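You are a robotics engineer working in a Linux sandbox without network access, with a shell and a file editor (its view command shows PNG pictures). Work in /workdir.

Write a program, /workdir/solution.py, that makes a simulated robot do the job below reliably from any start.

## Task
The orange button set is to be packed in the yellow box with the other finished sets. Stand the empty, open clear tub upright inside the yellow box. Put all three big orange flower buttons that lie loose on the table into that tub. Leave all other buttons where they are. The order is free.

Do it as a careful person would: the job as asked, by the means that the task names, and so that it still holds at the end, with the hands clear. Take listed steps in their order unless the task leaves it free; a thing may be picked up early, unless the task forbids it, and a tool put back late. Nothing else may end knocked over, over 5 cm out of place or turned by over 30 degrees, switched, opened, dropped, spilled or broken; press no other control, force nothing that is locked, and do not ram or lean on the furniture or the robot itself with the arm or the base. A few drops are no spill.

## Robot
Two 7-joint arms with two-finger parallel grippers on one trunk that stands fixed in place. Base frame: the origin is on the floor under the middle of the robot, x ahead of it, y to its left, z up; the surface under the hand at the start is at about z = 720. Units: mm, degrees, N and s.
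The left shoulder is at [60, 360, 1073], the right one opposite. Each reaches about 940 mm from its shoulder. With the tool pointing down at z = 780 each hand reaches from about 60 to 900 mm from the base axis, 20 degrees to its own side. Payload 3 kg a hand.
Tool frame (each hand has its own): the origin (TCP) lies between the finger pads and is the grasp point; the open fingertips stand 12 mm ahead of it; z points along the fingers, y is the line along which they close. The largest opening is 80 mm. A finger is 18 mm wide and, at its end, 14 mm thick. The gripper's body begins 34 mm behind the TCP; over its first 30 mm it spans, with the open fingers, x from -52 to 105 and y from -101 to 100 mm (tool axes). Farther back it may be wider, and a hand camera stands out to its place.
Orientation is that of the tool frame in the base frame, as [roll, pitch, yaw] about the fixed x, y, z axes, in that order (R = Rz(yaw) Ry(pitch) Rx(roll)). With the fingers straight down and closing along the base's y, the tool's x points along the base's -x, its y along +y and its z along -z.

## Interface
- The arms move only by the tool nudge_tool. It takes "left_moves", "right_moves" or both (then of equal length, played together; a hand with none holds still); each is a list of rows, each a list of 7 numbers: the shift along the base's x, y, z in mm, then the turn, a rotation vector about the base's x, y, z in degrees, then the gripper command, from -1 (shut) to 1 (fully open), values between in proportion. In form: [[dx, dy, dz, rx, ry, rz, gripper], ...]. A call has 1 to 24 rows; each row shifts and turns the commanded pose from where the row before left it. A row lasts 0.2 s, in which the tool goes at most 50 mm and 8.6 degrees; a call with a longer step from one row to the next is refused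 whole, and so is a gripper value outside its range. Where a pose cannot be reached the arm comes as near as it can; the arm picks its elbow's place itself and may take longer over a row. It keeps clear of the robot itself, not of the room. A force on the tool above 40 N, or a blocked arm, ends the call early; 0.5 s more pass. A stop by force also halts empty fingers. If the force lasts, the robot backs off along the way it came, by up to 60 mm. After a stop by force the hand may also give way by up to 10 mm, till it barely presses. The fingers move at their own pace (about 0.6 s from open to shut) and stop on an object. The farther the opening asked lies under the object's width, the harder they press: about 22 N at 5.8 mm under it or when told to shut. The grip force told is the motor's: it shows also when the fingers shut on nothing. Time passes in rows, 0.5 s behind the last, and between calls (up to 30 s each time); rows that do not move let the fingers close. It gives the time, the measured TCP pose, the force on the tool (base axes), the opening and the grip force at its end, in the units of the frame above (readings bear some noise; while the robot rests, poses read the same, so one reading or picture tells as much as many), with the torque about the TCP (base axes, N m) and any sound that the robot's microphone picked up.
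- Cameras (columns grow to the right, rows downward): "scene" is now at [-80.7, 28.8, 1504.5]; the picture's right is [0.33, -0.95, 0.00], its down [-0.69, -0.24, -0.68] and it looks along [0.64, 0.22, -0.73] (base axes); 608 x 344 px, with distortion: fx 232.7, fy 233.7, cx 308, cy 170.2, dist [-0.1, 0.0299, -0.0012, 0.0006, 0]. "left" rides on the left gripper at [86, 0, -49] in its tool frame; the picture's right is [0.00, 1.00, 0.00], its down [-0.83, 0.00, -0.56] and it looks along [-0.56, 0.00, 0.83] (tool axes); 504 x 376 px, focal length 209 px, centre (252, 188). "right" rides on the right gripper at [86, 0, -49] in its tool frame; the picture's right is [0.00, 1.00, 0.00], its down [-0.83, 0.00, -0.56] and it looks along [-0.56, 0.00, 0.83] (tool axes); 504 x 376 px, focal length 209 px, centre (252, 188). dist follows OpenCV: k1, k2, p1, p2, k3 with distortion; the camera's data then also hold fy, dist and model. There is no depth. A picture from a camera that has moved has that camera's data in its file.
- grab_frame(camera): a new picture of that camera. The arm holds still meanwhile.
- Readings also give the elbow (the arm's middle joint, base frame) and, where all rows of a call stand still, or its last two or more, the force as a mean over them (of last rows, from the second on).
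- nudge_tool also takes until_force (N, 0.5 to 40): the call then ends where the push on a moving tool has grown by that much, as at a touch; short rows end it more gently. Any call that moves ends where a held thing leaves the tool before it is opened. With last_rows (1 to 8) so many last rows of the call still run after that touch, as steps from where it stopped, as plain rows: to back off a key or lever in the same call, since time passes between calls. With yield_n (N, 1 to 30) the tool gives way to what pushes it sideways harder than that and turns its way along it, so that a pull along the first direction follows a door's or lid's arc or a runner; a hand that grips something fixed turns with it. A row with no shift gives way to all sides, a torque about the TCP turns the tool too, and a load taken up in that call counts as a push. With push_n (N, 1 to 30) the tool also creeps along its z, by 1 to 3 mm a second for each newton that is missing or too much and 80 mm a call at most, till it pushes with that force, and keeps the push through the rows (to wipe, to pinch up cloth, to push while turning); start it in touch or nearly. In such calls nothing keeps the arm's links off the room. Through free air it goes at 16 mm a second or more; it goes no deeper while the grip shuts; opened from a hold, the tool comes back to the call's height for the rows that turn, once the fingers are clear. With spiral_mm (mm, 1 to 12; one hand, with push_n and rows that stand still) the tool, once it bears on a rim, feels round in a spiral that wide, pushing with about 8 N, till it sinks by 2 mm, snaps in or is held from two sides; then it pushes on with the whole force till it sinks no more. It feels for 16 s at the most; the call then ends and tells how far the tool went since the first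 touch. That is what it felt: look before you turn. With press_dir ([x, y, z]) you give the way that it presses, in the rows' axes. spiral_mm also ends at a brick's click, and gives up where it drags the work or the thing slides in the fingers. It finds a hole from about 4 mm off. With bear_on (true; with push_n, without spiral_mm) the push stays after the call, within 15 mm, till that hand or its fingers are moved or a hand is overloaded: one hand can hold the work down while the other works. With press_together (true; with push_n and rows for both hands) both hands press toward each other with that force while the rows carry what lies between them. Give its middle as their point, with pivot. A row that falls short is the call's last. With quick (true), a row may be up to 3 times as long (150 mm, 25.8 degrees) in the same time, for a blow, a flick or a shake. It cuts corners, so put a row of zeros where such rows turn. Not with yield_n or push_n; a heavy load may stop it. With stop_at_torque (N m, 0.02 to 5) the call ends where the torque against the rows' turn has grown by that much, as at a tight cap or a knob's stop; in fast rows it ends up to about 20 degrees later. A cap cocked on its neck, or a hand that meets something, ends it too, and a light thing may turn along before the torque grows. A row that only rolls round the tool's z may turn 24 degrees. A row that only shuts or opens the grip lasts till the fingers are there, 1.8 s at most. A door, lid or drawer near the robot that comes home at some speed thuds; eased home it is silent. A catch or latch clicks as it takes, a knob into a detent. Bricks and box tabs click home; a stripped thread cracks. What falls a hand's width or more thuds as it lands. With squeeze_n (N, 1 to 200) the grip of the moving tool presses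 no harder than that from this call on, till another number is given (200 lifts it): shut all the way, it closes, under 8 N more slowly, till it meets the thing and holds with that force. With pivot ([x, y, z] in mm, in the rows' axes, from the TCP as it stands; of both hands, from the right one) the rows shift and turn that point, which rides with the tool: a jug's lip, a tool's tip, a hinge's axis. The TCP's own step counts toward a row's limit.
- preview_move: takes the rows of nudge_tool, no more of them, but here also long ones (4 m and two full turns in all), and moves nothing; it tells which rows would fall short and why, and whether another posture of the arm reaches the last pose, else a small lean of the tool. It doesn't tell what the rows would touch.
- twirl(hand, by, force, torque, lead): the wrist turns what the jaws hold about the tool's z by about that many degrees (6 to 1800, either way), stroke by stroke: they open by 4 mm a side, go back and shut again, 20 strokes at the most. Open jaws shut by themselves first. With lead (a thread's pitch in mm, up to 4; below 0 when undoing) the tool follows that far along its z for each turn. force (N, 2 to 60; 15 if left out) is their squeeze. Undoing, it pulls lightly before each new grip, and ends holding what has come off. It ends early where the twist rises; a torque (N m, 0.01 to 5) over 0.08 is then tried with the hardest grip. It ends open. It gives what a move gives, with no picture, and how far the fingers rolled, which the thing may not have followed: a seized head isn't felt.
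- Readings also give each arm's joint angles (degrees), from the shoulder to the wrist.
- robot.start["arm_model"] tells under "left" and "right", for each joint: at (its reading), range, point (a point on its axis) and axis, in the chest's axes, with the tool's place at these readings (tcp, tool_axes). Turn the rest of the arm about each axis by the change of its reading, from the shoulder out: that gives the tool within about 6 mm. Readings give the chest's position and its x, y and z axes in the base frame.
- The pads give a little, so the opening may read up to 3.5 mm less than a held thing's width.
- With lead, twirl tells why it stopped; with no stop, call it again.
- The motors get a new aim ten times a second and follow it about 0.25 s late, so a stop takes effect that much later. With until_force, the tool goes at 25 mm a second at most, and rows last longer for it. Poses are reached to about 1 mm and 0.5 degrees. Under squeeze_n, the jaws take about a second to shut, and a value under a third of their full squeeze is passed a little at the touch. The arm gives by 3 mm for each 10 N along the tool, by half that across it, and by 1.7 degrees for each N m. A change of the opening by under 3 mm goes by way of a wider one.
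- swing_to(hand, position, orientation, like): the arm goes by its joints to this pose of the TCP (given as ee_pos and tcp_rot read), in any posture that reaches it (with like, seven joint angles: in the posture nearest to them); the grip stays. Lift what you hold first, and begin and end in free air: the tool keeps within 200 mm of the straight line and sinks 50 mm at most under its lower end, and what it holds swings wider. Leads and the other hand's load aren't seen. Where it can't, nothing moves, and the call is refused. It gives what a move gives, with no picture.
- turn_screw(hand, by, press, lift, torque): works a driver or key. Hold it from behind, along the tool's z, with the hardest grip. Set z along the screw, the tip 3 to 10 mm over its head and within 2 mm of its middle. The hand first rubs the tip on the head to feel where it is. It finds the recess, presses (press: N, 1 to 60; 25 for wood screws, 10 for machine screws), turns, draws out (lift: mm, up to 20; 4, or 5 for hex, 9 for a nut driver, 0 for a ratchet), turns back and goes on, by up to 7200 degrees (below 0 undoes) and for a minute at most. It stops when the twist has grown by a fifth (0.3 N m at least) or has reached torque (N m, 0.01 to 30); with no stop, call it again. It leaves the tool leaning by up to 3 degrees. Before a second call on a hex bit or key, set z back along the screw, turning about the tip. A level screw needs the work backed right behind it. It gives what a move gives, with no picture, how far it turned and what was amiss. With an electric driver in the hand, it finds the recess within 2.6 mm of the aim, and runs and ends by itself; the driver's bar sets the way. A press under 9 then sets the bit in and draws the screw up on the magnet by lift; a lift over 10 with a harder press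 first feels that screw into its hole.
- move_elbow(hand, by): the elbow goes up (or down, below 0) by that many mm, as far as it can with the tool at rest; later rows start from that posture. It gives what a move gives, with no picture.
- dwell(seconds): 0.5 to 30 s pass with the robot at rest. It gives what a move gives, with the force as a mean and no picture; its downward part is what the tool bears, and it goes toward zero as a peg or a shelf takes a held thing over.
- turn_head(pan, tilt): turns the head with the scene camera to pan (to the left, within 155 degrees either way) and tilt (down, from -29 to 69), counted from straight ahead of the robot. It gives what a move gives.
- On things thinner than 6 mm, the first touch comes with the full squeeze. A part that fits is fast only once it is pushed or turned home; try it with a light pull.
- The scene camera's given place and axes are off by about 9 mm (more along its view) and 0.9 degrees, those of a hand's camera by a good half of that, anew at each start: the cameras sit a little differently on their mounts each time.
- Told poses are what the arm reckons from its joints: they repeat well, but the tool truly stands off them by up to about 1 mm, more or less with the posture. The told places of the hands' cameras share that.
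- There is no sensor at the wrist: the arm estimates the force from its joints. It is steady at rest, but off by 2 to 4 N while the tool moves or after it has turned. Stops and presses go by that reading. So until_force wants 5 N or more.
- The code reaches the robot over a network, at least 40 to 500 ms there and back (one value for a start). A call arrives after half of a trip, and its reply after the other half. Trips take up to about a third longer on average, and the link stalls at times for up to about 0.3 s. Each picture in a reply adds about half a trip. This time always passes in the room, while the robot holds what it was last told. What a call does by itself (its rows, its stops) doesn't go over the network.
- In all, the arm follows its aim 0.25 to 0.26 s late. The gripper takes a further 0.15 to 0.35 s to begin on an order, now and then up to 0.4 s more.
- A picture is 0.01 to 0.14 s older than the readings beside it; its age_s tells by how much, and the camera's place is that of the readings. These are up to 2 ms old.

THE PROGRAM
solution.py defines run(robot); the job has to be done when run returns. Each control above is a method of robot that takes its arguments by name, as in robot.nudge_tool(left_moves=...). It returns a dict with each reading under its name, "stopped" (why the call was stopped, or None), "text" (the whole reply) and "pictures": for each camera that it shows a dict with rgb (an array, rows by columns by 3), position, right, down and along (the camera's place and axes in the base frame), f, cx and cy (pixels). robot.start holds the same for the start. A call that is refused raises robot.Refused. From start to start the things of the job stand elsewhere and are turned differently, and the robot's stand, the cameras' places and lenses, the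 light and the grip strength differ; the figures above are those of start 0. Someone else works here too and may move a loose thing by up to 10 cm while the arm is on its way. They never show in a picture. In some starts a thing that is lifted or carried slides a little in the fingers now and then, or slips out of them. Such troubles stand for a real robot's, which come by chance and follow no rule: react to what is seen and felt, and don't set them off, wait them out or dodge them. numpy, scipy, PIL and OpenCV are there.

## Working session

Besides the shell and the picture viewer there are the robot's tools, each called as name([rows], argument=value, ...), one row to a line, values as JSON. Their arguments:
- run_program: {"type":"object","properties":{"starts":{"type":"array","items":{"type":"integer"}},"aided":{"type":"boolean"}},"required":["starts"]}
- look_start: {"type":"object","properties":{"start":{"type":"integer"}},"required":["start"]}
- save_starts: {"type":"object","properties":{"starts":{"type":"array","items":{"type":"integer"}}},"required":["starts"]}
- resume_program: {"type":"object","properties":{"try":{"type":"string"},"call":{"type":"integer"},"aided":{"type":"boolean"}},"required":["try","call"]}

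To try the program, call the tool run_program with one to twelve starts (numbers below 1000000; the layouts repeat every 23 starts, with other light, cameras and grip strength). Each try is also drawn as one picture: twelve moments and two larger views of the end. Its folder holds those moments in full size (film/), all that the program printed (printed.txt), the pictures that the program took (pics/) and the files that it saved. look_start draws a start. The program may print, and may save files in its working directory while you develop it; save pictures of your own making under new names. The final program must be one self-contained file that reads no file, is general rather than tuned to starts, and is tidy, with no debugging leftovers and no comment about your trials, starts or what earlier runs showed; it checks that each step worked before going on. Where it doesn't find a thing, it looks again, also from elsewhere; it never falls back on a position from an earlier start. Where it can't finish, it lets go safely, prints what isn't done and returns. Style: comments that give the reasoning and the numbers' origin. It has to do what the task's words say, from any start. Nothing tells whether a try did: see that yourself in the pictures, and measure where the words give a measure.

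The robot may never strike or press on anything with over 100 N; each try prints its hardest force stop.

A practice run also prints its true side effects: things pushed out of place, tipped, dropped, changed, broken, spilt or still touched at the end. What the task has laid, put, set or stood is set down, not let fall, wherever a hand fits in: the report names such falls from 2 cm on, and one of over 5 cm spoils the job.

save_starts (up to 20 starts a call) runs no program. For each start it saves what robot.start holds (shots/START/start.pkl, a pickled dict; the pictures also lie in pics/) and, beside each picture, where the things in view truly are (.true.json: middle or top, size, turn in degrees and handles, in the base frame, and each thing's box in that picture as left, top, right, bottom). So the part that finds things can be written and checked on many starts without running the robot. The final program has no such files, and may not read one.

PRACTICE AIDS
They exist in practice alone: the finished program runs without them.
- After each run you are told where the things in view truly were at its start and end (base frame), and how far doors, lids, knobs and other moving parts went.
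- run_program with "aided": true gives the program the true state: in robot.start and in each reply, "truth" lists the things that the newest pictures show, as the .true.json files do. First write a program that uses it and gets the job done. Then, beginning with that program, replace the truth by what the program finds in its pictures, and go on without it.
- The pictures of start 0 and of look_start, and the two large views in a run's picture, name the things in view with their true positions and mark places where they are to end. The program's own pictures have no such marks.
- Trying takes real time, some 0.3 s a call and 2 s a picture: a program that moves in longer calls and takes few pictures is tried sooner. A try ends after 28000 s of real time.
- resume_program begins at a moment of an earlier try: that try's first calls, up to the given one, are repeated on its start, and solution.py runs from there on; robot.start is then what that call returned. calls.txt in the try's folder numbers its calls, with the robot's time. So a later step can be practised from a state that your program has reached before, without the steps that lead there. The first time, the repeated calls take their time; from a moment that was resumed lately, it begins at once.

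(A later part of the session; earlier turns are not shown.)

run_program(starts=[0,14,1,3,9,22], aided=true)

```text
start 0: the program ran to its end; ended at 148 s after 72 calls; force stops 0; side effects: none; picture: runs/015_start0/film.png
truly, at the start (base frame, mm): sorting tub middle [369.0, -98.0, 740.0], turned -171.0 degrees; yellow box top [642.0, 171.0, 722.0], turned -86.0 degrees; 20 mm spare flower button middle [481.0, -192.0, 722.0], turned -166.0 degrees; 20 mm spare flower button middle [486.0, -126.0, 722.0], turned -66.0 degrees; yellow box middle [642.0, 171.0, 761.0], turned -86.0 degrees; silver button bag middle [636.0, 159.0, 732.0], its own corners [[684.0, 151.0, 730.0], [665.0, 197.0, 743.0], [593.0, 169.0, 736.0], [612.0, 123.0, 724.0]], 100% lying open; 12 mm domed button middle [633.0, 164.0, 732.0], turned -77.0 degrees; 12 mm button middle [596.0, 185.0, 729.0], turned -59.0 degrees; 12 mm button middle [607.0, 182.0, 729.0], turned -59.0 degrees; 12 mm button middle [600.0, 172.0, 729.0], turned -75.0 degrees; 18 mm spare button middle [530.0, -240.0, 722.0], turned -90.0 degrees; 12 mm button middle [603.0, 195.0, 727.0], turned -52.0 degrees; grey button bag middle [612.0, 168.0, 727.0], its own corners [[622.0, 216.0, 724.0], [574.0, 199.0, 732.0], [600.0, 126.0, 727.0], [648.0, 143.0, 722.0]], 100% lying open; orange button bag middle [632.0, 183.0, 728.0], its own corners [[680.0, 177.0, 722.0], [658.0, 224.0, 726.0], [589.0, 191.0, 734.0], [610.0, 144.0, 729.0]], 100% lying open; 12 mm domed button middle [642.0, 156.0, 729.0], turned -77.0 degrees; 12 mm button middle [614.0, 198.0, 725.0], turned -74.0 degrees
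truly, at the end (base frame, mm): sorting tub middle [369.0, -98.0, 740.0], turned -171.0 degrees; yellow box top [642.0, 171.0, 722.0], turned -86.0 degrees; 20 mm spare flower button middle [386.0, -232.0, 722.0], turned 169.0 degrees; 20 mm spare flower button middle [486.0, -126.0, 722.0], turned -66.0 degrees; 15 mm domed button middle [635.0, -489.0, 727.0], turned -26.0 degrees; 15 mm button middle [648.0, -476.0, 730.0], turned 48.0 degrees; 15 mm flower button middle [651.0, -434.0, 733.0], turned -57.0 degrees; 12.5 mm button middle [621.0, -384.0, 722.0], turned -70.0 degrees; 15 mm flower button middle [668.0, -463.0, 733.0], turned -81.0 degrees; 12.5 mm button middle [616.0, -343.0, 722.0], turned -50.0 degrees; 15 mm flower button middle [681.0, -477.0, 731.0], turned -61.0 degrees; mixed button tub middle [693.0, -467.0, 745.0], turned -93.0 degrees; 15 mm button middle [681.0, -436.0, 730.0], turned 103.0 degrees; 12.5 mm button middle [642.0, -362.0, 722.0], turned -90.0 degrees; mixed button tub lid middle [697.0, -463.0, 723.0], turned -93.0 degrees; 18 mm spare button middle [530.0, -240.0, 722.0], turned -90.0 degrees
Looking again, as the left hand lost what it held
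Looking again, as the right hand lost what it held
Looking again, as the fingers did not get hold of a button
Not done: 3 of the 3 orange buttons not seen in the tub; tub not in the box
t 147.7 pics 22

start 14: the program ran to its end; ended at 250 s after 137 calls; force stops 0; side effects: none; picture: runs/015_start14/film.png
truly, at the start (base frame, mm): sorting tub middle [282.0, -161.0, 740.0], turned 159.0 degrees; yellow box top [645.0, 124.0, 722.0], turned 93.0 degrees; 20 mm spare flower button middle [596.0, -388.0, 722.0], turned 62.0 degrees; 20 mm spare flower button middle [497.0, 38.0, 722.0], turned 133.0 degrees; 20 mm spare flower button middle [574.0, -240.0, 722.0], turned 11.0 degrees; 12 mm button middle [595.0, 123.0, 733.0], turned 104.0 degrees; yellow box middle [645.0, 124.0, 761.0], turned 93.0 degrees; green button bag middle [598.0, 124.0, 732.0], its own corners [[623.0, 82.0, 738.0], [647.0, 127.0, 729.0], [578.0, 163.0, 726.0], [554.0, 118.0, 736.0]], 100% lying open; black button bag middle [601.0, 103.0, 726.0], its own corners [[565.0, 136.0, 724.0], [556.0, 85.0, 726.0], [632.0, 71.0, 729.0], [641.0, 122.0, 727.0]], 100% lying open; mint button bag middle [603.0, 119.0, 729.0], its own corners [[580.0, 162.0, 723.0], [554.0, 118.0, 732.0], [621.0, 79.0, 734.0], [647.0, 124.0, 729.0]], 100% lying open; empty zip bag middle [618.0, -19.0, 723.0], its own corners [[595.0, 25.0, 720.0], [569.0, -20.0, 721.0], [636.0, -59.0, 723.0], [663.0, -14.0, 723.0]], 100% lying open; empty zip bag middle [612.0, -26.0, 722.0], its own corners [[566.0, -10.0, 720.0], [577.0, -61.0, 721.0], [653.0, -43.0, 723.0], [642.0, 7.0, 723.0]], 100% lying open; silver button bag middle [652.0, 136.0, 732.0], its own corners [[603.0, 145.0,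 730.0], [622.0, 98.0, 743.0], [694.0, 125.0, 736.0], [676.0, 172.0, 724.0]], 100% lying open; orange button bag middle [655.0, 112.0, 728.0], its own corners [[607.0, 118.0, 722.0], [628.0, 71.0, 726.0], [698.0, 103.0, 734.0], [677.0, 150.0, 729.0]], 100% lying open; empty zip bag middle [638.0, -18.0, 721.0], its own corners [[641.0, 31.0, 721.0], [596.0, 7.0, 720.0], [632.0, -62.0, 721.0], [678.0, -38.0, 721.0]], 100% lying open; 18 mm spare button middle [480.0, -290.0, 722.0], turned -90.0 degrees
truly, at the end (base frame, mm): sorting tub middle [648.0, 109.0, 755.0], turned -86.0 degrees; yellow box top [645.0, 124.0, 722.0], turned 93.0 degrees; 20 mm spare flower button middle [645.0, 131.0, 743.0], turned 111.0 degrees; 20 mm spare flower button middle [650.0, 118.0, 742.0], turned -141.0 degrees; 20 mm spare flower button middle [651.0, 126.0, 738.0], turned -8.0 degrees; 15 mm flower button middle [601.0, -484.0, 733.0], turned -57.0 degrees; 12.5 mm button middle [571.0, -434.0, 722.0], turned -70.0 degrees; 15 mm domed button middle [585.0, -539.0, 727.0], turned -26.0 degrees; 15 mm button middle [598.0, -526.0, 730.0], turned 48.0 degrees; 12.5 mm domed button middle [604.0, -504.0, 730.0], turned 135.0 degrees; 12.5 mm button middle [566.0, -393.0, 722.0], turned -50.0 degrees; 15 mm flower button middle [619.0, -513.0, 733.0], turned -81.0 degrees; 15 mm flower button middle [615.0, -524.0, 730.0], turned 102.0 degrees; 12.5 mm button middle [592.0, -412.0, 722.0], turned -90.0 degrees; 15 mm button middle [631.0, -486.0, 730.0], turned 103.0 degrees; mixed button tub middle [643.0, -517.0, 745.0], turned -93.0 degrees
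Looking again, as the button is not to be seen in the tub
Not done: 1 of the 3 orange buttons not seen in the tub
t 250.1 pics 40

start 1: the program ran to its end; ended at 289 s after 128 calls; force stops 0; side effects: none; picture: runs/015_start1/film.png
truly, at the start (base frame, mm): sorting tub middle [348.0, -41.0, 740.0], turned -13.0 degrees; yellow box top [668.0, 104.0, 722.0], turned -87.0 degrees; 20 mm spare flower button middle [532.0, -426.0, 722.0], turned -25.0 degrees; 20 mm spare flower button middle [378.0, 168.0, 722.0], turned -175.0 degrees; 20 mm spare flower button middle [441.0, -252.0, 722.0], turned -136.0 degrees; yellow box middle [668.0, 104.0, 761.0], turned -87.0 degrees; pink button bag middle [626.0, 100.0, 724.0], its own corners [[607.0, 146.0, 725.0], [577.0, 104.0, 727.0], [640.0, 59.0, 723.0], [670.0, 101.0, 723.0]], 100% lying open; 15 mm flower button middle [601.0, -484.0, 733.0], turned -57.0 degrees; grey button bag middle [638.0, 102.0, 727.0], its own corners [[649.0, 150.0, 724.0], [600.0, 133.0, 732.0], [625.0, 60.0, 727.0], [674.0, 77.0, 722.0]], 100% lying open; 12.5 mm button middle [571.0, -434.0, 722.0], turned -70.0 degrees; 12.5 mm button middle [566.0, -393.0, 722.0], turned -50.0 degrees; 12.5 mm button middle [592.0, -412.0, 722.0], turned -90.0 degrees; empty zip bag middle [618.0, -19.0, 723.0], its own corners [[595.0, 25.0, 720.0], [569.0, -20.0, 721.0], [636.0, -59.0, 723.0], [663.0, -14.0, 723.0]], 100% lying open; empty zip bag middle [612.0, -26.0, 722.0], its own corners [[566.0, -10.0, 720.0], [577.0, -61.0, 721.0], [653.0, -43.0, 723.0], [642.0, 7.0, 723.0]], 100% lying open; 12.5 mm domed button middle [593.0, -498.0, 727.0], turned 167.0 degrees; 12.5 mm domed button middle [604.0,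 -504.0, 730.0], turned 135.0 degrees
truly, at the end (base frame, mm): sorting tub middle [462.0, -141.0, 740.0], turned -86.0 degrees; yellow box top [668.0, 104.0, 722.0], turned -87.0 degrees; 20 mm spare flower button middle [468.0, -139.0, 725.0], turned 11.0 degrees; 20 mm spare flower button middle [454.0, -125.0, 724.0], turned -177.0 degrees; 20 mm spare flower button middle [457.0, -153.0, 724.0], turned -98.0 degrees; 15 mm flower button middle [601.0, -484.0, 733.0], turned -57.0 degrees; 12.5 mm button middle [571.0, -434.0, 722.0], turned -70.0 degrees; 15 mm domed button middle [585.0, -539.0, 727.0], turned -26.0 degrees; 15 mm button middle [598.0, -526.0, 730.0], turned 48.0 degrees; 12.5 mm button middle [566.0, -393.0, 722.0], turned -50.0 degrees; 15 mm flower button middle [619.0, -513.0, 733.0], turned -81.0 degrees; 15 mm flower button middle [615.0, -524.0, 730.0], turned 102.0 degrees; 12.5 mm button middle [592.0, -412.0, 722.0], turned -90.0 degrees; 15 mm button middle [631.0, -486.0, 730.0], turned 103.0 degrees; mixed button tub middle [643.0, -517.0, 745.0], turned -93.0 degrees; 15 mm flower button middle [631.0, -527.0, 731.0], turned -61.0 degrees
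Looking again, as the right hand lost what it held
Looking again, as the right hand lost what it held
Looking again, as the box is no longer where it was seen
Not done: tub not in the box
t 288.8 pics 32

start 3: the program ran to its end; ended at 177 s after 105 calls; force stops 0; side effects: none; picture: runs/015_start3/film.png
truly, at the start (base frame, mm): sorting tub middle [417.0, 14.0, 740.0], turned -111.0 degrees; yellow box top [590.0, 170.0, 722.0], turned 94.0 degrees; yellow box middle [590.0, 170.0, 761.0], turned 94.0 degrees; unzipped bag middle [649.0, -227.0, 721.0], its own corners [[669.0, -182.0, 721.0], [617.0, -189.0, 720.0], [628.0, -266.0, 721.0], [679.0, -259.0, 721.0]], 100% lying open; 12 mm domed button middle [573.0, 191.0, 729.0], turned 104.0 degrees; 12 mm domed button middle [584.0, 195.0, 727.0], turned 103.0 degrees; 12.5 mm button middle [566.0, -343.0, 722.0], turned -50.0 degrees; 12 mm domed button middle [595.0, 199.0, 727.0], turned 125.0 degrees; 12 mm button middle [544.0, 179.0, 731.0], turned 91.0 degrees; silver button bag middle [596.0, 182.0, 732.0], its own corners [[548.0, 191.0, 730.0], [567.0, 145.0, 743.0], [639.0, 172.0, 736.0], [620.0, 219.0, 724.0]], 100% lying open; 12 mm domed button middle [579.0, 181.0, 730.0], turned 106.0 degrees; 12 mm button middle [555.0, 176.0, 731.0], turned 93.0 degrees; 12 mm domed button middle [601.0, 189.0, 729.0], turned 101.0 degrees; 12 mm domed button middle [590.0, 186.0, 729.0], turned 103.0 degrees; 12.5 mm button middle [592.0, -362.0, 722.0], turned -90.0 degrees; 12 mm button middle [540.0, 168.0, 733.0], turned 104.0 degrees
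truly, at the end (base frame, mm): sorting tub middle [362.0, 68.0, 740.0], turned -109.0 degrees; yellow box top [590.0, 170.0, 722.0], turned 94.0 degrees; 15 mm domed button middle [585.0, -489.0, 727.0], turned -26.0 degrees; 15 mm button middle [598.0, -476.0, 730.0], turned 48.0 degrees; 15 mm flower button middle [601.0, -434.0, 733.0], turned -57.0 degrees; 12.5 mm domed button middle [604.0, -454.0, 730.0], turned 135.0 degrees; 15 mm flower button middle [615.0, -474.0, 730.0], turned 102.0 degrees; 15 mm flower button middle [619.0, -463.0, 733.0], turned -81.0 degrees; 12.5 mm button middle [571.0, -384.0, 722.0], turned -70.0 degrees; 15 mm flower button middle [631.0, -477.0, 731.0], turned -61.0 degrees; mixed button tub middle [643.0, -467.0, 745.0], turned -93.0 degrees; 15 mm button middle [631.0, -436.0, 730.0], turned 103.0 degrees; 12.5 mm button middle [566.0, -343.0, 722.0], turned -50.0 degrees; 15 mm flower button middle [655.0, -454.0, 732.0], turned 149.0 degrees; mixed button tub lid middle [647.0, -463.0, 723.0], turned -93.0 degrees; 15 mm button middle [686.0, -499.0, 729.0], turned 178.0 degrees
Looking again, as the right hand lost what it held
Looking again, as the button is not to be seen in the tub
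Looking again, as the button is not to be seen in the tub
Not done: 2 of the 3 orange buttons not seen in the tub; tub not in the box
t 177.1 pics 30

start 9: the program ran to its end; ended at 282 s after 132 calls; force stops 1, the hardest at 40 N; side effects: none; picture: runs/015_start9/film.png
truly, at the start (base frame, mm): sorting tub middle [545.0, -214.0, 740.0], turned 51.0 degrees; yellow box top [668.0, 104.0, 722.0], turned -87.0 degrees; 20 mm spare flower button middle [330.0, -212.0, 722.0], turned 22.0 degrees; 20 mm spare flower button middle [356.0, -128.0, 722.0], turned -16.0 degrees; 18 mm spare button middle [480.0, -290.0, 722.0], turned -90.0 degrees; yellow box middle [668.0, 104.0, 761.0], turned -87.0 degrees; 12 mm button middle [622.0, 119.0, 729.0], turned -60.0 degrees; 12 mm button middle [626.0, 105.0, 729.0], turned -75.0 degrees; 12 mm button middle [603.0, 103.0, 724.0], turned -69.0 degrees; 12 mm button middle [603.0, 115.0, 724.0], turned -81.0 degrees; 12 mm button middle [634.0, 115.0, 729.0], turned -59.0 degrees; 12 mm button middle [611.0, 125.0, 724.0], turned -68.0 degrees; 12 mm button middle [614.0, 108.0, 724.0], turned -89.0 degrees; 12 mm button middle [613.0, 95.0, 724.0], turned -64.0 degrees; pink button bag middle [626.0, 100.0, 724.0], its own corners [[607.0, 146.0, 725.0], [577.0, 103.0, 727.0], [640.0, 58.0, 723.0], [670.0, 101.0, 723.0]], 100% lying open; grey button bag middle [638.0, 102.0, 727.0], its own corners [[649.0, 150.0, 724.0], [600.0, 133.0, 732.0], [625.0, 60.0, 727.0], [674.0, 76.0, 722.0]], 100% lying open
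truly, at the end (base frame, mm): sorting tub middle [461.0, -141.0, 740.0], turned 94.0 degrees; yellow box top [668.0, 104.0, 722.0], turned -87.0 degrees; 20 mm spare flower button middle [451.0, -137.0, 726.0], turned 77.0 degrees; 20 mm spare flower button middle [464.0, -130.0, 724.0], turned -143.0 degrees; 20 mm spare flower button middle [468.0, -156.0, 724.0], turned 5.0 degrees; 15 mm flower button middle [601.0, -484.0, 733.0], turned -57.0 degrees; 12.5 mm button middle [571.0, -434.0, 722.0], turned -70.0 degrees; 12.5 mm domed button middle [593.0, -498.0, 727.0], turned 167.0 degrees; 15 mm domed button middle [585.0, -539.0, 727.0], turned -26.0 degrees; 15 mm button middle [598.0, -526.0, 730.0], turned 48.0 degrees; 12.5 mm domed button middle [604.0, -504.0, 730.0], turned 135.0 degrees; 12.5 mm button middle [566.0, -393.0, 722.0], turned -50.0 degrees; 15 mm flower button middle [618.0, -513.0, 733.0], turned -81.0 degrees; 15 mm flower button middle [615.0, -524.0, 730.0], turned 102.0 degrees; 12.5 mm button middle [592.0, -412.0, 722.0], turned -90.0 degrees; 15 mm button middle [631.0, -486.0, 730.0], turned 103.0 degrees
Looking again, as the fingers did not get hold of a button
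Looking again, as the box is no longer where it was seen
Looking again, as the box is no longer where it was seen
Not done: tub not in the box
t 281.8 pics 33

start 22: the program ran to its end; ended at 206 s after 90 calls; force stops 0; side effects: none; picture: runs/015_start22/film.png
truly, at the start (base frame, mm): sorting tub middle [379.0, -224.0, 740.0], turned -26.0 degrees; yellow box top [668.0, 154.0, 722.0], turned -87.0 degrees; 20 mm spare flower button middle [706.0, -206.0, 722.0], turned -131.0 degrees; 20 mm spare flower button middle [389.0, 169.0, 722.0], turned -173.0 degrees; 20 mm spare flower button middle [476.0, -105.0, 722.0], turned 75.0 degrees; 12.5 mm button middle [566.0, -343.0, 722.0], turned -50.0 degrees; 12.5 mm button middle [592.0, -362.0, 722.0], turned -90.0 degrees; 12.5 mm button middle [571.0, -384.0, 722.0], turned -70.0 degrees; 15 mm flower button middle [601.0, -434.0, 733.0], turned -57.0 degrees; 12.5 mm flower button middle [587.0, -437.0, 728.0], turned -12.0 degrees; 15 mm flower button middle [622.0, -436.0, 729.0], turned -51.0 degrees; 12.5 mm button middle [610.0, -443.0, 729.0], turned -85.0 degrees; 15 mm button middle [631.0, -436.0, 730.0], turned 103.0 degrees; 12.5 mm domed button middle [593.0, -448.0, 727.0], turned 167.0 degrees; 12.5 mm domed button middle [604.0, -454.0, 730.0], turned 135.0 degrees; 12.5 mm flower button middle [586.0, -458.0, 728.0], turned -63.0 degrees
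truly, at the end (base frame, mm): sorting tub middle [379.0, -224.0, 740.0], turned -26.0 degrees; yellow box top [668.0, 154.0, 722.0], turned -87.0 degrees; 20 mm spare flower button middle [706.0, -206.0, 722.0], turned -131.0 degrees; 20 mm spare flower button middle [394.0, -239.0, 724.0], turned -102.0 degrees; 20 mm spare flower button middle [420.0, -59.0, 722.0], turned 75.0 degrees; 15 mm domed button middle [585.0, -489.0, 727.0], turned -26.0 degrees; 15 mm button middle [598.0, -476.0, 730.0], turned 48.0 degrees; 15 mm flower button middle [615.0, -474.0, 730.0], turned 102.0 degrees; 15 mm flower button middle [618.0, -463.0, 733.0], turned -81.0 degrees; 12.5 mm button middle [571.0, -384.0, 722.0], turned -70.0 degrees; 15 mm flower button middle [631.0, -477.0, 731.0], turned -61.0 degrees; mixed button tub middle [643.0, -467.0, 745.0], turned -93.0 degrees; 15 mm button middle [631.0, -436.0, 730.0], turned 103.0 degrees; 12.5 mm button middle [566.0, -343.0, 722.0], turned -50.0 degrees; 12.5 mm button middle [592.0, -362.0, 722.0], turned -90.0 degrees; mixed button tub lid middle [647.0, -463.0, 723.0], turned -93.0 degrees
Looking again, as the fingers did not get hold of a button
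Looking again, as the tub is out of this hand's reach
Looking again, as the tub is out of this hand's reach
Not done: 2 of the 3 orange buttons not seen in the tub; tub not in the box
t 205.9 pics 25
```

```bash
cd /workdir; cat > dev/nt.sh <<'E'
#!/bin/sh
# notes around a pattern: nt.sh run pattern before after [max]
grep -B$3 -A$4 -m${5:-9} "$2" /workdir/runs/$1/notes.txt | sed 's/\.0\([],]\)/\1/g; s/  */ /g; s/ q \[[^]]*\]//' | cut -c1-190
E
chmod +x dev/nt.sh; for s in 0 1 3; do echo == $s; dev/nt.sh 015_start$s '^ *[0-9.]* ! p' 7 0; done
```

```text
== 0
 48.2 left [396.9 144.2 757.2 -80.2 0.2 -0.2] w 35.6 
 51.7 left [397.2 144.3 732.4 -80.2 0. 0.2] w 35.6 stopped in row 13 (left hand): the force on the tool changed 
 52.7 left [397.2 144.3 732.4 -80.2 0. 0.2] w 35.6 
 55.5 left [396.6 144.2 733.5 -80.1 0. 0.2] w 17.5 
 55.5 > put_button
 56.5 left [396.8 144.1 778.5 -80.1 0. 0.2] w 17.8 
 57.7 left [398.1 135.3 778.4 -83.3 0. 0.3] w 0.0 stopped in row 2 (left hand): the held thing left the tool; 
 57.7 ! put_button the left hand lost what it held
--
 89.3 right [ 480.3 -191.8 757.4 70.1 0.2 -0.1] w 36.0 
 92.9 right [ 479.7 -192.8 732. 70.1 -0.1 0.2] w 36.0 stopped in row 13 (right hand): the force on the tool change 
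 94.0 right [ 479.7 -192.8 732.1 70.1 -0.1 0.3] w 36.0 
 96.2 right [ 480.1 -192.6 732.5 70.1 -0.1 0.3] w 17.5 
 96.2 > put_button
 97.2 right [ 480.4 -192.6 778.9 70. -0.1 0.2] w 17.5 
 99.7 right [ 399.7 -111. 779.7 17.5 -0.2 -0.1] w 0.0 stopped in row 9 (right hand): the held thing left the tool; 
 99.7 ! put_button the right hand lost what it held
--
 130.3 right [ 451. -158.6 792. 10.2 0. 0.1] w 35.6 
 130.3 look 21 pick_button right T tub [([369, -98, 740], -81, 0, [720, 760])] B [[451, -160, 722], [486, -126, 722]]
 131.8 right [ 451.9 -159.5 757.3 9.7 -0.1 0.1] w 35.6 
 135.2 right [ 451.6 -158.6 732. 10.1 0. -0.1] w 35.6 stopped in row 13 (right hand): the force on the tool change 
 136.2 right [ 451.6 -158.6 733.2 10.1 0. -0.1] w 35.6 
 140.2 right [ 451.6 -158.7 733.1 10.1 0. -0.1] w 0.0 
 141.8 right [ 451.6 -158.6 733.1 10.1 0. -0.1] w 36.0 
 141.8 ! pick_button the fingers did not get hold of a button
== 1
 58.1 right [ 441.2 -254.3 756.7 110. 0.3 0.1] w 36.0 
 61.3 right [ 441.5 -253. 732.5 109.9 0.1 -0.3] w 36.0 stopped in row 11 (right hand): the force on the tool change 
 62.4 right [ 440.8 -252.8 733.3 109.9 0.1 -0.3] w 36.0 
 64.9 right [ 440.9 -252.9 733. 109.9 0.1 -0.3] w 18.0 
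 64.9 > put_button
 66.2 right [ 440.2 -253.7 778.8 109.9 0.1 -0.4] w 18.0 
 69.2 right [360.4 -49.1 779.1 167.9 -0.1 0. ] w 0.0 stopped in row 9 (right hand): the held thing left the tool; 
 69.2 ! put_button the right hand lost what it held
--
 169.2 right [ 532.7 -426.2 757.8 -30. 0.1 -0. ] w 35.7 
 172.9 right [ 531.9 -425.5 732.3 -30. -0.2 -0. ] w 35.7 stopped in row 13 (right hand): the force on the tool change 
 174.0 right [ 532. -425.6 732.3 -30. -0.2 -0.1] w 35.7 
 176.6 right [ 532. -425.6 732.4 -30. -0.2 -0.1] w 18.0 
 176.6 > put_button
 177.7 right [ 531.6 -426. 779.1 -29.9 -0.2 -0. ] w 18.0 
 181.2 right [ 494.6 -217.3 779.4 61.2 0.1 0. ] w 0.0 stopped in row 13 (right hand): the held thing left the tool 
 181.2 ! put_button the right hand lost what it held
== 3
 71.0 right [245.5 -45.6 757. 0. 0.4 0.1] w 35.9 
 74.0 right [245.8 -45.9 732.4 0. 0. -0.1] w 35.9 stopped in row 12 (right hand): the force on the tool change 
 74.7 right [245.8 -45.8 733.4 0. 0. -0.1] w 35.9 
 77.1 right [245.5 -45.4 733.3 0. 0. -0.1] w 17.9 
 77.1 > put_button
 77.8 right [246. -44.8 779.1 0. -0.1 -0.1] w 17.9 
 80.2 right [347.7 40.1 778.3 62.1 0. 0.2] w 0.0 stopped in row 10 (right hand): the held thing left the tool 
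 80.2 ! put_button the right hand lost what it held
```

```bash
cd /workdir; ls; ls runs; wc -l src/*; cat src/0_head.py src/1_vision.py
```

```text
__pycache__
dev
pics
runs
shots
solution.py
src
start0
003_start0
004_start0
005_start0
006_start0
007_start0
008_start0
009_start0
010_start0
011_start1
011_start11
011_start14
011_start3
011_start4
011_start6
011_start7
011_start9
012_start0
012_start14
013_start14
014_start0
014_start14
015_start0
015_start1
015_start14
015_start22
015_start3
015_start9
   49 src/0_head.py
  234 src/1_vision.py
   37 src/2_calib.py
  133 src/3_outline.py
  192 src/4_hand.py
  519 src/5_job.py
   50 src/9_dev.py
 1214 total
"""Pack the three big orange flower buttons into the clear tub and stand the tub in the yellow box.

The buttons go in first, while the tub stands on the table: the box is 82 mm deep and too narrow
for the hand, and the fingers reach only 46 mm beyond the hand's body. Everything is found with the
hand cameras and looked at again just before it is touched, since things may be moved meanwhile.
After any trouble the hands are freed, the table is surveyed anew and the work goes on from there.
Lengths are in mm and angles in degrees, in the base frame unless said otherwise.
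"""
import functools
import itertools
from collections import namedtuple

import cv2
import numpy as np
from scipy.optimize import least_squares
from scipy.spatial.transform import Rotation

# The robot, from its data sheet.
STRAIGHT_DOWN = np.diag([-1.0, 1.0, -1.0])
CAMERA_PLACE = np.array([86.0, 0.0, -49.0])
CAMERA_AXES = np.array([[0.0, 1.0, 0.0], [-0.828, 0.0, -0.561], [-0.561, 0.0, 0.828]]).T
CAMERA_SLANT = 34.0                                        # between the camera's view and the fingers
MOUNT_SPREAD = np.array([4.0, 4.0, 8.0, 0.7, 0.7, 0.7])    # how far a hand camera may sit off
SHOULDER = np.array([60.0, 360.0, 1073.0])
FINGERTIP = 12.0                                           # ahead of the TCP
FULLY_OPEN = 80.0
# The wrist lies about 230 behind the TCP. It gets 790 from the shoulder, and the elbow is folded
# shut once it is within 300 of the shoulder's upright; the last joint turns 164 either way. The
# limits here keep a reserve for small corrections.
WRIST_BEHIND, MOST_STRETCH, LEAST_RADIUS, MOST_TWIST = 230.0, 780.0, 335.0, 145.0

# The workplace.
TABLE = 720.0
WORK_LOW, WORK_HIGH = np.array([120.0, -640.0]), np.array([900.0, 400.0])   # what the arms can reach
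BUTTONS = 3
BUTTON_Z = TABLE + 2.0        # what a camera sees of a button 3 thick
BUTTON_AREA = 215.0           # a big flower from above, 18 to 19 over its petals
ORANGE_HUE = (0.15, 0.65)     # (green - blue) / (red - blue): pink is below 0, the box's yellow near 0.8
LOOSE_CROWD = 0.2
PILE = TABLE + 17.0           # the bags of finished sets in the box, with a tub's weight on them

# Rings are length, width, corner radius and height over the foot. The clear tubs show their rims,
# the empty one also the ring it stands on, as faint grey lines; the box's rim is the border of its
# yellow. `faintest` is the least edge that counts, as a share of white per pixel.
Shape = namedtuple("Shape", "rings yellow faintest")
TUB = Shape([(110.0, 80.0, 15.0, 40.0), (88.0, 58.0, 9.5, 1.0)], False, 0.006)
STOCK = Shape([(146.0, 94.0, 15.0, 48.0)], False, 0.006)      # the tub of mixed buttons
BOX = Shape([(222.0, 134.0, 25.0, 81.0)], True, 0.02)
CLEAR_MATCH = 0.62            # a whole outline scores 0.7 to 0.95, two or three chance lines up to 0.55
# ---------------------------------------------------------------- geometry

def unit(deg):
    """Level unit vector at this heading."""
    return np.array([np.cos(np.radians(deg)), np.sin(np.radians(deg)), 0.0])


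def fold(deg, period=360.0):
    """The angle brought into -period/2 .. period/2."""
    return (deg + period / 2) % period - period / 2


@functools.lru_cache(maxsize=None)
def rounded_rect(length, width, radius, z, spacing=4.0):
    """Points and tangents round a level rounded rectangle whose length lies along x."""
    a, b = length / 2 - radius, width / 2 - radius
    corners = [(a, b), (-a, b), (-a, -b), (a, -b)]
    points, tangents = [], []
    for k, (cx, cy) in enumerate(corners):
        n = max(2, round(np.pi / 2 * radius / spacing))
        for t in 90 * k + 90 * (np.arange(n) + 0.5) / n:
            points.append([cx, cy, z] + radius * unit(t))
            tangents.append(unit(t + 90))
        side = np.array([*np.subtract(corners[(k + 1) % 4], (cx, cy)), 0.0])
        n = max(1, round(np.linalg.norm(side) / spacing))
        for s in (np.arange(n) + 0.5) / n:
            points.append([cx, cy, z] + radius * unit(90 * k + 90) + s * side)
            tangents.append(unit(90 * k + 180))
    return np.array(points), np.array(tangents)


def outside_by(points, pose, shape, ring=0):
    """Level distance of points from a ring (the rim) of the shape at pose; below 0 inside it."""
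    length, width, radius, _ = shape.rings[ring]
    d = np.asarray(points)[..., :2] - pose[:2]
    u = np.abs(d @ unit(pose[3])[:2]) - (length / 2 - radius)
    v = np.abs(d @ unit(pose[3] + 90)[:2]) - (width / 2 - radius)
    return np.hypot(np.maximum(u, 0), np.maximum(v, 0)) + np.minimum(np.maximum(u, v), 0) - radius


def thing_axes(poses):
    """Axes of a tub or box. Its pose: foot's middle x, y, z, heading of its length, pitch, roll."""
    return Rotation.from_euler("ZYX", np.asarray(poses)[..., 3:6], degrees=True).as_matrix()


def tilt_of(pose):
    return float(np.degrees(np.arccos(min(1.0, thing_axes(pose)[2, 2]))))


def frame(place, axes):
    return np.block([[axes, np.reshape(place, (3, 1))], [np.zeros(3), 1.0]])


def thing_frame(pose):
    return frame(pose[:3], thing_axes(pose))


def tool_frame(pose):
    """A tool's pose: the TCP's x, y, z, then the heading ahead of its camera, pitch and roll.

    With no pitch and roll the fingers point straight down; pitch lifts the camera's side.
    """
    turn = Rotation.from_euler("ZYX", [-pose[3], pose[4], pose[5]], degrees=True).as_matrix()
    return frame(pose[:3], STRAIGHT_DOWN @ turn)


def carried(matrix, points):
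    """Points given in a frame, in the base frame."""
    return np.asarray(points, float) @ matrix[:3, :3].T + matrix[:3, 3]


def raised(pose, height):
    return pose + np.array([0, 0, height, 0, 0, 0])


def block(*ranges):
    """Points at most 8 apart that fill a block with these x, y and z ranges."""
    axes = [np.linspace(low, high, 1 + int(np.ceil((high - low) / 8))) for low, high in ranges]
    return np.array(list(itertools.product(*axes)))


# ---------------------------------------------------------------- pictures

def blur(image, sigma):
    return cv2.GaussianBlur(image, (0, 0), sigma)


def edge_field(image, sigma, faintest):
    """Edge direction as a doubled-angle vector of length 0 (nothing) to 1 (a clear edge).

    The clear tub shows as faint light or dark lines, so neither an edge's sign nor its strength
    counts, once it stands out from the grain (three times the median) and from `faintest`.
    """
    image = np.atleast_3d(blur(image, 0.7))
    gy, gx = np.gradient(image, axis=(0, 1))
    xx, yy, xy = (blur((a * b).mean(2), sigma) for a, b in ((gx, gx), (gy, gy), (gx, gy)))
    floor = max(3 * np.median(xx + yy), faintest ** 2)
    return np.dstack([xx - yy, 2 * xy]) / (xx + yy + floor)[..., None]


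class View:
    """One picture of a hand camera. `mount` is that camera's shared correction (mm, degrees)."""

    def __init__(self, picture, mount, opening):
        self.mount = mount
        self.told_place = np.array(picture["position"], float)
        self.told_axes = np.array([picture["right"], picture["down"], picture["along"]], float).T
        self.f, self.centre = picture["f"], np.array([picture["cx"], picture["cy"]], float)
        rgb = np.asarray(picture["rgb"], np.float32)
        self.free = self._free_of_fingers(rgb.shape[:2], opening)
        # Table and floor are grey, so the brighter, nearly colourless pixels give the white point.
        pixels = rgb[self.free][::7]
        level = pixels.mean(1)
        grey = (np.ptp(pixels, axis=1) < 0.28 * level) & (level > np.percentile(level, 35))
        self.rgb = rgb / np.median(pixels[grey] if grey.sum() > 200 else pixels, axis=0).clip(10)
        r, g, b = cv2.split(self.rgb)
        self.yellow = (np.minimum(r, g) - b) / (np.maximum(r, g) + 0.1)
        self._fields = {}
        self.spots = find_spots(self, BUTTON_Z)

    def _free_of_fingers(self, shape, opening):
        """Pixels that are sure not to show the hand itself, with 5 mm to spare for the mount."""
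        own = np.zeros(shape, np.uint8)
        for side in (-1, 1):
            corners = [[x, side * (opening / 2 + y), z] for x in (-13, 13)
                       for y, z in ((-5, 16), (18, 16), (-5, -40), (36, -40))]
            q = (np.array(corners) - CAMERA_PLACE) @ CAMERA_AXES
            uv = self.centre + self.f * q[:, :2] / q[:, 2:]
            cv2.fillConvexPoly(own, cv2.convexHull(uv.astype(np.int32)), 1)
        own[-30:] = 1
        return own == 0

    def camera(self):
        turn = cv2.Rodrigues(np.radians(self.mount[3:]))[0]
        return self.told_place + self.told_axes @ self.mount[:3], self.told_axes @ turn

    def project(self, points):
        """Pixels of base-frame points; those behind the camera land far outside the picture."""
        place, axes = self.camera()
        q = (np.asarray(points, float) - place) @ axes
        return self.centre + self.f * q[..., :2] / np.maximum(q[..., 2:], 1.0)

    def on_plane(self, pixels, z):
        place, axes = self.camera()
        q = (np.asarray(pixels, float) - self.centre) / self.f
        rays = q @ axes[:, :2].T + axes[:, 2]
        return place + rays * (z - place[2]) / np.minimum(rays[..., 2:], -1e-3)

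    def placed_spots(self):
        return [(spot, self.on_plane(spot.pixel, BUTTON_Z)) for spot in self.spots]

    def sample(self, image, pixels):
        """The image at these pixels (rows x columns x 2); 0 outside the picture."""
        return cv2.remap(image, pixels.astype(np.float32), None, cv2.INTER_LINEAR)

    def sees(self, points):
        pixels = self.project(points)
        inside = self.sample(self.free.astype(np.float32), pixels.reshape(-1, *pixels.shape[-2:]))
        return inside.reshape(pixels.shape[:-1]) > 0.99

    def behind(self, points, pose, shape):
        """Whether the line of sight to the points passes through the tub or box at pose."""
        pixels = self.project(points)
        heights = pose[2] + np.linspace(0, shape.rings[0][3], 3)
        return np.any([outside_by(self.on_plane(pixels, z), pose, shape) < 3 for z in heights], axis=0)

    def edges(self, shape, points, tangents, reach):
        """How well edges in the picture run along these tangents, -1 to 1; 0 where unseen.

        reach, in mm at the points, is how far off an edge may lie and still count.
        """
        distance = np.median(np.linalg.norm(points.reshape(-1, 3)[::11] - self.told_place, axis=1))
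        sigma = max(0.7, 2 ** (round(2 * np.log2(reach * self.f / distance)) / 2))
        if (shape.yellow, sigma) not in self._fields:
            field = edge_field(self.yellow if shape.yellow else self.rgb, sigma, shape.faintest)
            self._fields[shape.yellow, sigma] = (field * self.free[..., None]).astype(np.float32)
        pixels = self.project(points)
        field = self.sample(self._fields[shape.yellow, sigma], pixels)
        dx, dy = np.moveaxis(self.project(points + tangents) - pixels, -1, 0)
        return (field[..., 0] * (dy * dy - dx * dx) - 2 * field[..., 1] * dx * dy) / (dx * dx + dy * dy + 1e-9)


def plane_grid(low, high, step, z):
    """Points of a level plane: rows run along x, columns along y."""
    x, y = np.meshgrid(np.arange(low[0], high[0], step), np.arange(low[1], high[1], step), indexing="ij")
    return np.dstack([x, y, np.full_like(x, z, dtype=float)])


# ---------------------------------------------------------------- buttons

Spot = namedtuple("Spot", "pixel size orange crowd")


def find_spots(view, z):
    """Button-sized coloured spots, placed on the plane z.

    size is the diameter of a disc of the same area. crowd is the share of coloured or dark pixels
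    13 to 28 mm from the middle: small for a loose button, large in a heap or in the yellow box.
    """
    r, g, b = cv2.split(view.rgb)
    redness = (r - np.minimum(g, b)) / (r + 0.15)
    seeds = (redness > 0.3) & (r - g > 0.3 * (r - b)) & (r > 0.3)
    seeds = cv2.morphologyEx(seeds.astype(np.uint8), cv2.MORPH_CLOSE, np.ones((3, 3), np.uint8))
    count, labels, stats, middles = cv2.connectedComponentsWithStats(seeds)
    spots = []
    for k in range(1, count):
        place = view.on_plane(middles[k], z)
        if stats[k, 4] < 5 or not (WORK_LOW < place[:2]).all() or not (place[:2] < WORK_HIGH).all():
            continue
        # Seen from above at 0.5 mm a cell, the spot keeps its true shape and size.
        grid = plane_grid(place - 30, place + 30, 0.5, z)
        pixels = view.project(grid)
        radius = np.linalg.norm(grid - place, axis=2)
        free = view.sample(view.free.astype(np.float32), pixels) > 0.99
        if not free[radius < 11].all():
            continue
        patch = view.sample(view.rgb, pixels)
        red = patch[..., 0] - patch[..., 1:].min(2)
        # Half the peak is where a blurred edge truly lies; the hull fills in the glints.
        core = (red > 0.5 * np.percentile(red[radius < 6], 80)) & (radius < 13)
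        if core.sum() < 20:
            continue
        hull = cv2.moments(cv2.convexHull(np.argwhere(core).astype(np.int32)))
        if hull["m00"] < 20:
            continue
        middle = grid[0, 0] + 0.5 * np.array([hull["m10"], hull["m01"], 0.0]) / hull["m00"]
        mean = patch[core].mean(0)
        hue = (mean[1] - mean[2]) / max(mean[0] - mean[2], 1e-3)
        ring = patch[(radius > 13) & (radius < 28) & free]
        colour = np.ptp(ring, axis=1) / (ring.max(1) + 0.15)
        crowd = float(np.mean((colour > 0.22) | (ring.max(1) < 0.4))) if len(ring) else 1.0
        spots.append(Spot(view.project(middle), np.sqrt(hull["m00"] / np.pi),
                          ORANGE_HUE[0] < hue < ORANGE_HUE[1], crowd))
    return spots
```

```bash
cd /workdir; cat src/4_hand.py
```

```text
# ---------------------------------------------------------------- arms

class Trouble(Exception):
    """A step did not work out."""


# The gripper's body in the tool frame: its face and sides over the 30 mm that the data sheet
# gives, and a ring 8 mm wider for what lies behind, up to the height of the box's rim.
BODY = np.vstack([block((-52, 105), (-101, 101), (-34, -34))]
                 + [block((x, x), (-101 - w, 101 + w), (z, z)) for z, w in ((-50, 0), (-64, 0), (-85, 8))
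                    for x in (-52 - w, 105 + w)]
                 + [block((-52 - w, 105 + w), (y, y), (z, z)) for z, w in ((-50, 0), (-64, 0), (-85, 8))
                    for y in (-101 - w, 101 + w)])


def fingers(opening):
    """The fingers in the tool frame: 18 wide, 14 thick at their ends and spreading behind them."""
    half = opening / 2 + 14
    return np.vstack([block((-9, 9), (-half, half), (FINGERTIP, FINGERTIP)),
                      block((-9, 9), (-half - 12, half + 12), (-20, -20))])


def rim_height(pose, shape):
    length, width, _, height = shape.rings[0]
    return pose[2] + height + np.abs(np.sin(np.radians(pose[4:]))) @ [length / 2, width / 2]


def clearance(points, solids):
    """The least room between points and the table or the solids, given as (pose, shape)."""
    return min([points[:, 2].min() - TABLE]
               + [np.maximum(outside_by(points, *solid), points[:, 2] - rim_height(*solid)).min()
                  for solid in solids])


class Hand:
    """One arm with its gripper and camera. Poses are those of tool_frame."""

    def __init__(self, robot, side):
        self.robot, self.side = robot, side
        self.sign = 1 if side == "left" else -1
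        self.shoulder = SHOULDER * [1, self.sign, 1]
        # High and far to its own side, a resting hand leaves the whole table to the other.
        self.rest = np.array([460.0, 480.0 * self.sign, 1000.0, 0.0, 0.0, 0.0])
        self.mount = np.zeros(6)
        self.opening = FULLY_OPEN
        self.load = None    # points of the held thing, in the tool frame
        self._read(robot.start)

    def _read(self, reply):
        axes = Rotation.from_euler("xyz", reply[self.side + "_tcp_rot"], degrees=True).as_matrix()
        self.pose = self.pose_of(frame(reply[self.side + "_ee_pos"], axes))
        self.width, self.joints = reply[self.side + "_gripper_width"], reply[self.side + "_joint angles"]

    def resting(self):
        return np.linalg.norm(self.pose[:3] - self.rest[:3]) < 20

    def radius(self, place):
        return np.linalg.norm(place[:2] - self.shoulder[:2])

    def bearing(self, place):
        return np.degrees(np.arctan2(place[1] - self.shoulder[1], place[0] - self.shoulder[0]))

    def twist(self, pose):
        """The last joint's angle from the middle of its range, which lies 45 inward of the bearing."""
        return pose[3] - self.bearing(pose) + 45 * self.sign

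    def stretch(self, pose):
        return np.linalg.norm(carried(tool_frame(pose), [0, 0, -WRIST_BEHIND]) - self.shoulder)

    def suits(self, pose):
        wrist = carried(tool_frame(pose), [0, 0, -WRIST_BEHIND])
        return abs(self.twist(pose)) < MOST_TWIST and self.stretch(pose) < MOST_STRETCH and self.radius(wrist) > LEAST_RADIUS

    def pose_of(self, matrix):
        """The pose of a tool frame, with its heading wound so that the last joint can follow."""
        yaw, pitch, roll = Rotation.from_matrix(STRAIGHT_DOWN @ matrix[:3, :3]).as_euler("ZYX", degrees=True)
        pose = np.array([*matrix[:3, 3], -yaw, pitch, roll])
        pose[3] += fold(self.twist(pose)) - self.twist(pose)
        return pose

    def camera_pose(self, place, yaw, pitch):
        matrix = tool_frame([0, 0, 0, yaw, pitch, 0])
        matrix[:3, 3] = place - carried(matrix, CAMERA_PLACE)
        return self.pose_of(matrix)

    def view_pose(self, target, height, yaw, pitch):
        """A pose that has target in the picture's upper middle, clear of the fingers.

        Less pitch draws the arm in, so it is given up where the arm would not reach; too near the
        shoulder, the camera moves out a little.
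        """
        for pitch in np.arange(pitch, -21, -5.0):
            behind = height * np.tan(np.radians(CAMERA_SLANT - pitch - 8))
            pose = self.camera_pose([*target[:2], TABLE + height] - behind * unit(yaw), yaw, pitch)
            if self.stretch(pose) < MOST_STRETCH - 15:
                break
        wrist = carried(tool_frame(pose), [0, 0, -WRIST_BEHIND])
        pose[:3] += max(0.0, LEAST_RADIUS + 10 - self.radius(wrist)) * unit(self.bearing(wrist))
        return pose

    def _rows(self, path, stride):
        """Rows from the measured pose through the path, with the pose that each should end at."""
        poses = [self.pose]
        for goal in path:
            change = goal - poses[-1]
            count = max(1, np.linalg.norm(change[:3]) / stride, np.abs(change[3:]).sum() / 8.5)
            poses.extend(np.linspace(poses[-1], goal, int(np.ceil(count)) + 1)[1:])
        rows = []
        for a, b in zip(poses, poses[1:]):
            rotation = Rotation.from_matrix(tool_frame(b)[:3, :3] @ tool_frame(a)[:3, :3].T)
            row = [*(b - a)[:3], *rotation.as_rotvec(degrees=True), 2 * self.opening / FULLY_OPEN - 1]
            rows.append([float(value) for value in row])
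        return rows, poses[1:]

    def move(self, *path, stride=49.0, **options):
        """Go through the poses in straight lines. Returns whether a touch (until_force) ended it."""
        rows, poses = self._rows(path, stride)
        for first in range(0, len(rows), 24):
            reply = self.robot.nudge_tool(**{self.side + "_moves": rows[first:first + 24]}, **options)
            self._read(reply)
            stopped = reply["stopped"] or ""
            # The thinnest load, the tub's wall, holds the fingers 2 apart.
            if self.load is not None and (self.width < 1.0 or "left the tool" in stopped):
                self.load = None
                raise Trouble(f"the {self.side} hand lost what it held")
            if stopped and "until_force" in options:
                return True
            if stopped or np.linalg.norm(self.pose[:3] - poses[first:first + 24][-1][:3]) > 6:
                raise Trouble(f"the {self.side} hand did not get there: {stopped or 'out of reach'}")
        return False

    def _arc(self, goal, stride):
        """Poses a row apart to goal, on a curve round the shoulder that neither folds nor winds the arm."""
        a, b = (np.r_[self.radius(pose), self.bearing(pose), pose[2:]] for pose in (self.pose, goal))
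        length = np.linalg.norm((b - a)[:3] * [1, np.radians(max(a[0], b[0])), 1])
        way = np.linspace(a, b, 2 + int(max(length / stride, np.abs(b - a)[3:].sum() / 8.2)))
        way[:, :2] = [self.shoulder[:2] + radius * unit(bearing)[:2] for radius, bearing in way[:, :2]]
        return way

    def travel(self, goal, solids):
        """Go to goal, or to above it: the way is lifted where the hand or its load nears a solid."""
        way = self._arc(goal, 47.0 if self.load is None else 32.0)
        own = np.vstack([BODY, fingers(self.opening)] + ([] if self.load is None else [self.load]))
        least = way[:, 2].copy()
        for k, pose in enumerate(way):
            points = carried(tool_frame(pose), own)
            for solid in solids:
                # 35 covers what the hand sweeps between two rows.
                near = outside_by(points, *solid) < 35
                if near.any():
                    least[k] = max(least[k], pose[2] + rim_height(*solid) + 7 - points[near, 2].min())
        # Rise a row early and sink a row late, and don't dip between two solids.
        lifted = np.where(least > way[:, 2], least, 0.0)
        least = np.max([least, np.r_[lifted[1:], 0], np.r_[0, lifted[:-1]]], axis=0)
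        way[:, 2] = np.minimum(np.maximum.accumulate(least), np.maximum.accumulate(least[::-1])[::-1])
        way = [*way[int(way[0, 2] < self.pose[2] + 1):], raised(way[-1], max(goal[2], lifted[-1]) - way[-1, 2])]
        self.move(*way)

    def retire(self, solids):
        """Go to the rest, and there swing the arm back into its plain posture if it has left it."""
        try:
            self.travel(self.rest, solids)
        except Trouble:
            # A swing may dip by 50, so it needs free air under the hand.
            if self.pose[2] < TABLE + 100:
                raise
        if not self.resting() or max(abs(self.joints[2]), abs(self.joints[4])) > 40:
            turn = self.sign * self.bearing(self.rest)
            self._read(self.robot.swing_to(hand=self.side, position=self.rest[:3].tolist(), orientation=[180, 0, 180],
                                           like=[-turn, -20.0, 0.0, 150.0, 0.0, 50.0, -turn]))

    def feel_to(self, goal, slow):
        """Go straight to goal or to a touch, the last `slow` mm at 5 mm/s so that a touch is gentle.

        The force reading is off by up to 4 N in motion, hence 7 N. Returns how far short it ended.
        """
        length = np.linalg.norm(goal[:3] - self.pose[:3])
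        near = goal + (self.pose - goal) * min(1.0, slow / max(length, 1e-6))
        self.move(*np.linspace(near, goal, int(slow) + 1), stride=5.0, until_force=7.0)
        return np.linalg.norm(goal[:3] - self.pose[:3])

    def grip(self, opening, **options):
        """Set the fingers with the arm at rest; the second row lets them settle."""
        self.opening, self.load = opening, None
        row = [0.0] * 6 + [2 * opening / FULLY_OPEN - 1]
        self._read(self.robot.nudge_tool(**{self.side + "_moves": [row, row]}, **options))

    def look(self):
        picture = self.robot.grab_frame(camera=self.side)["pictures"][self.side]
        return View(picture, self.mount, self.width)
```

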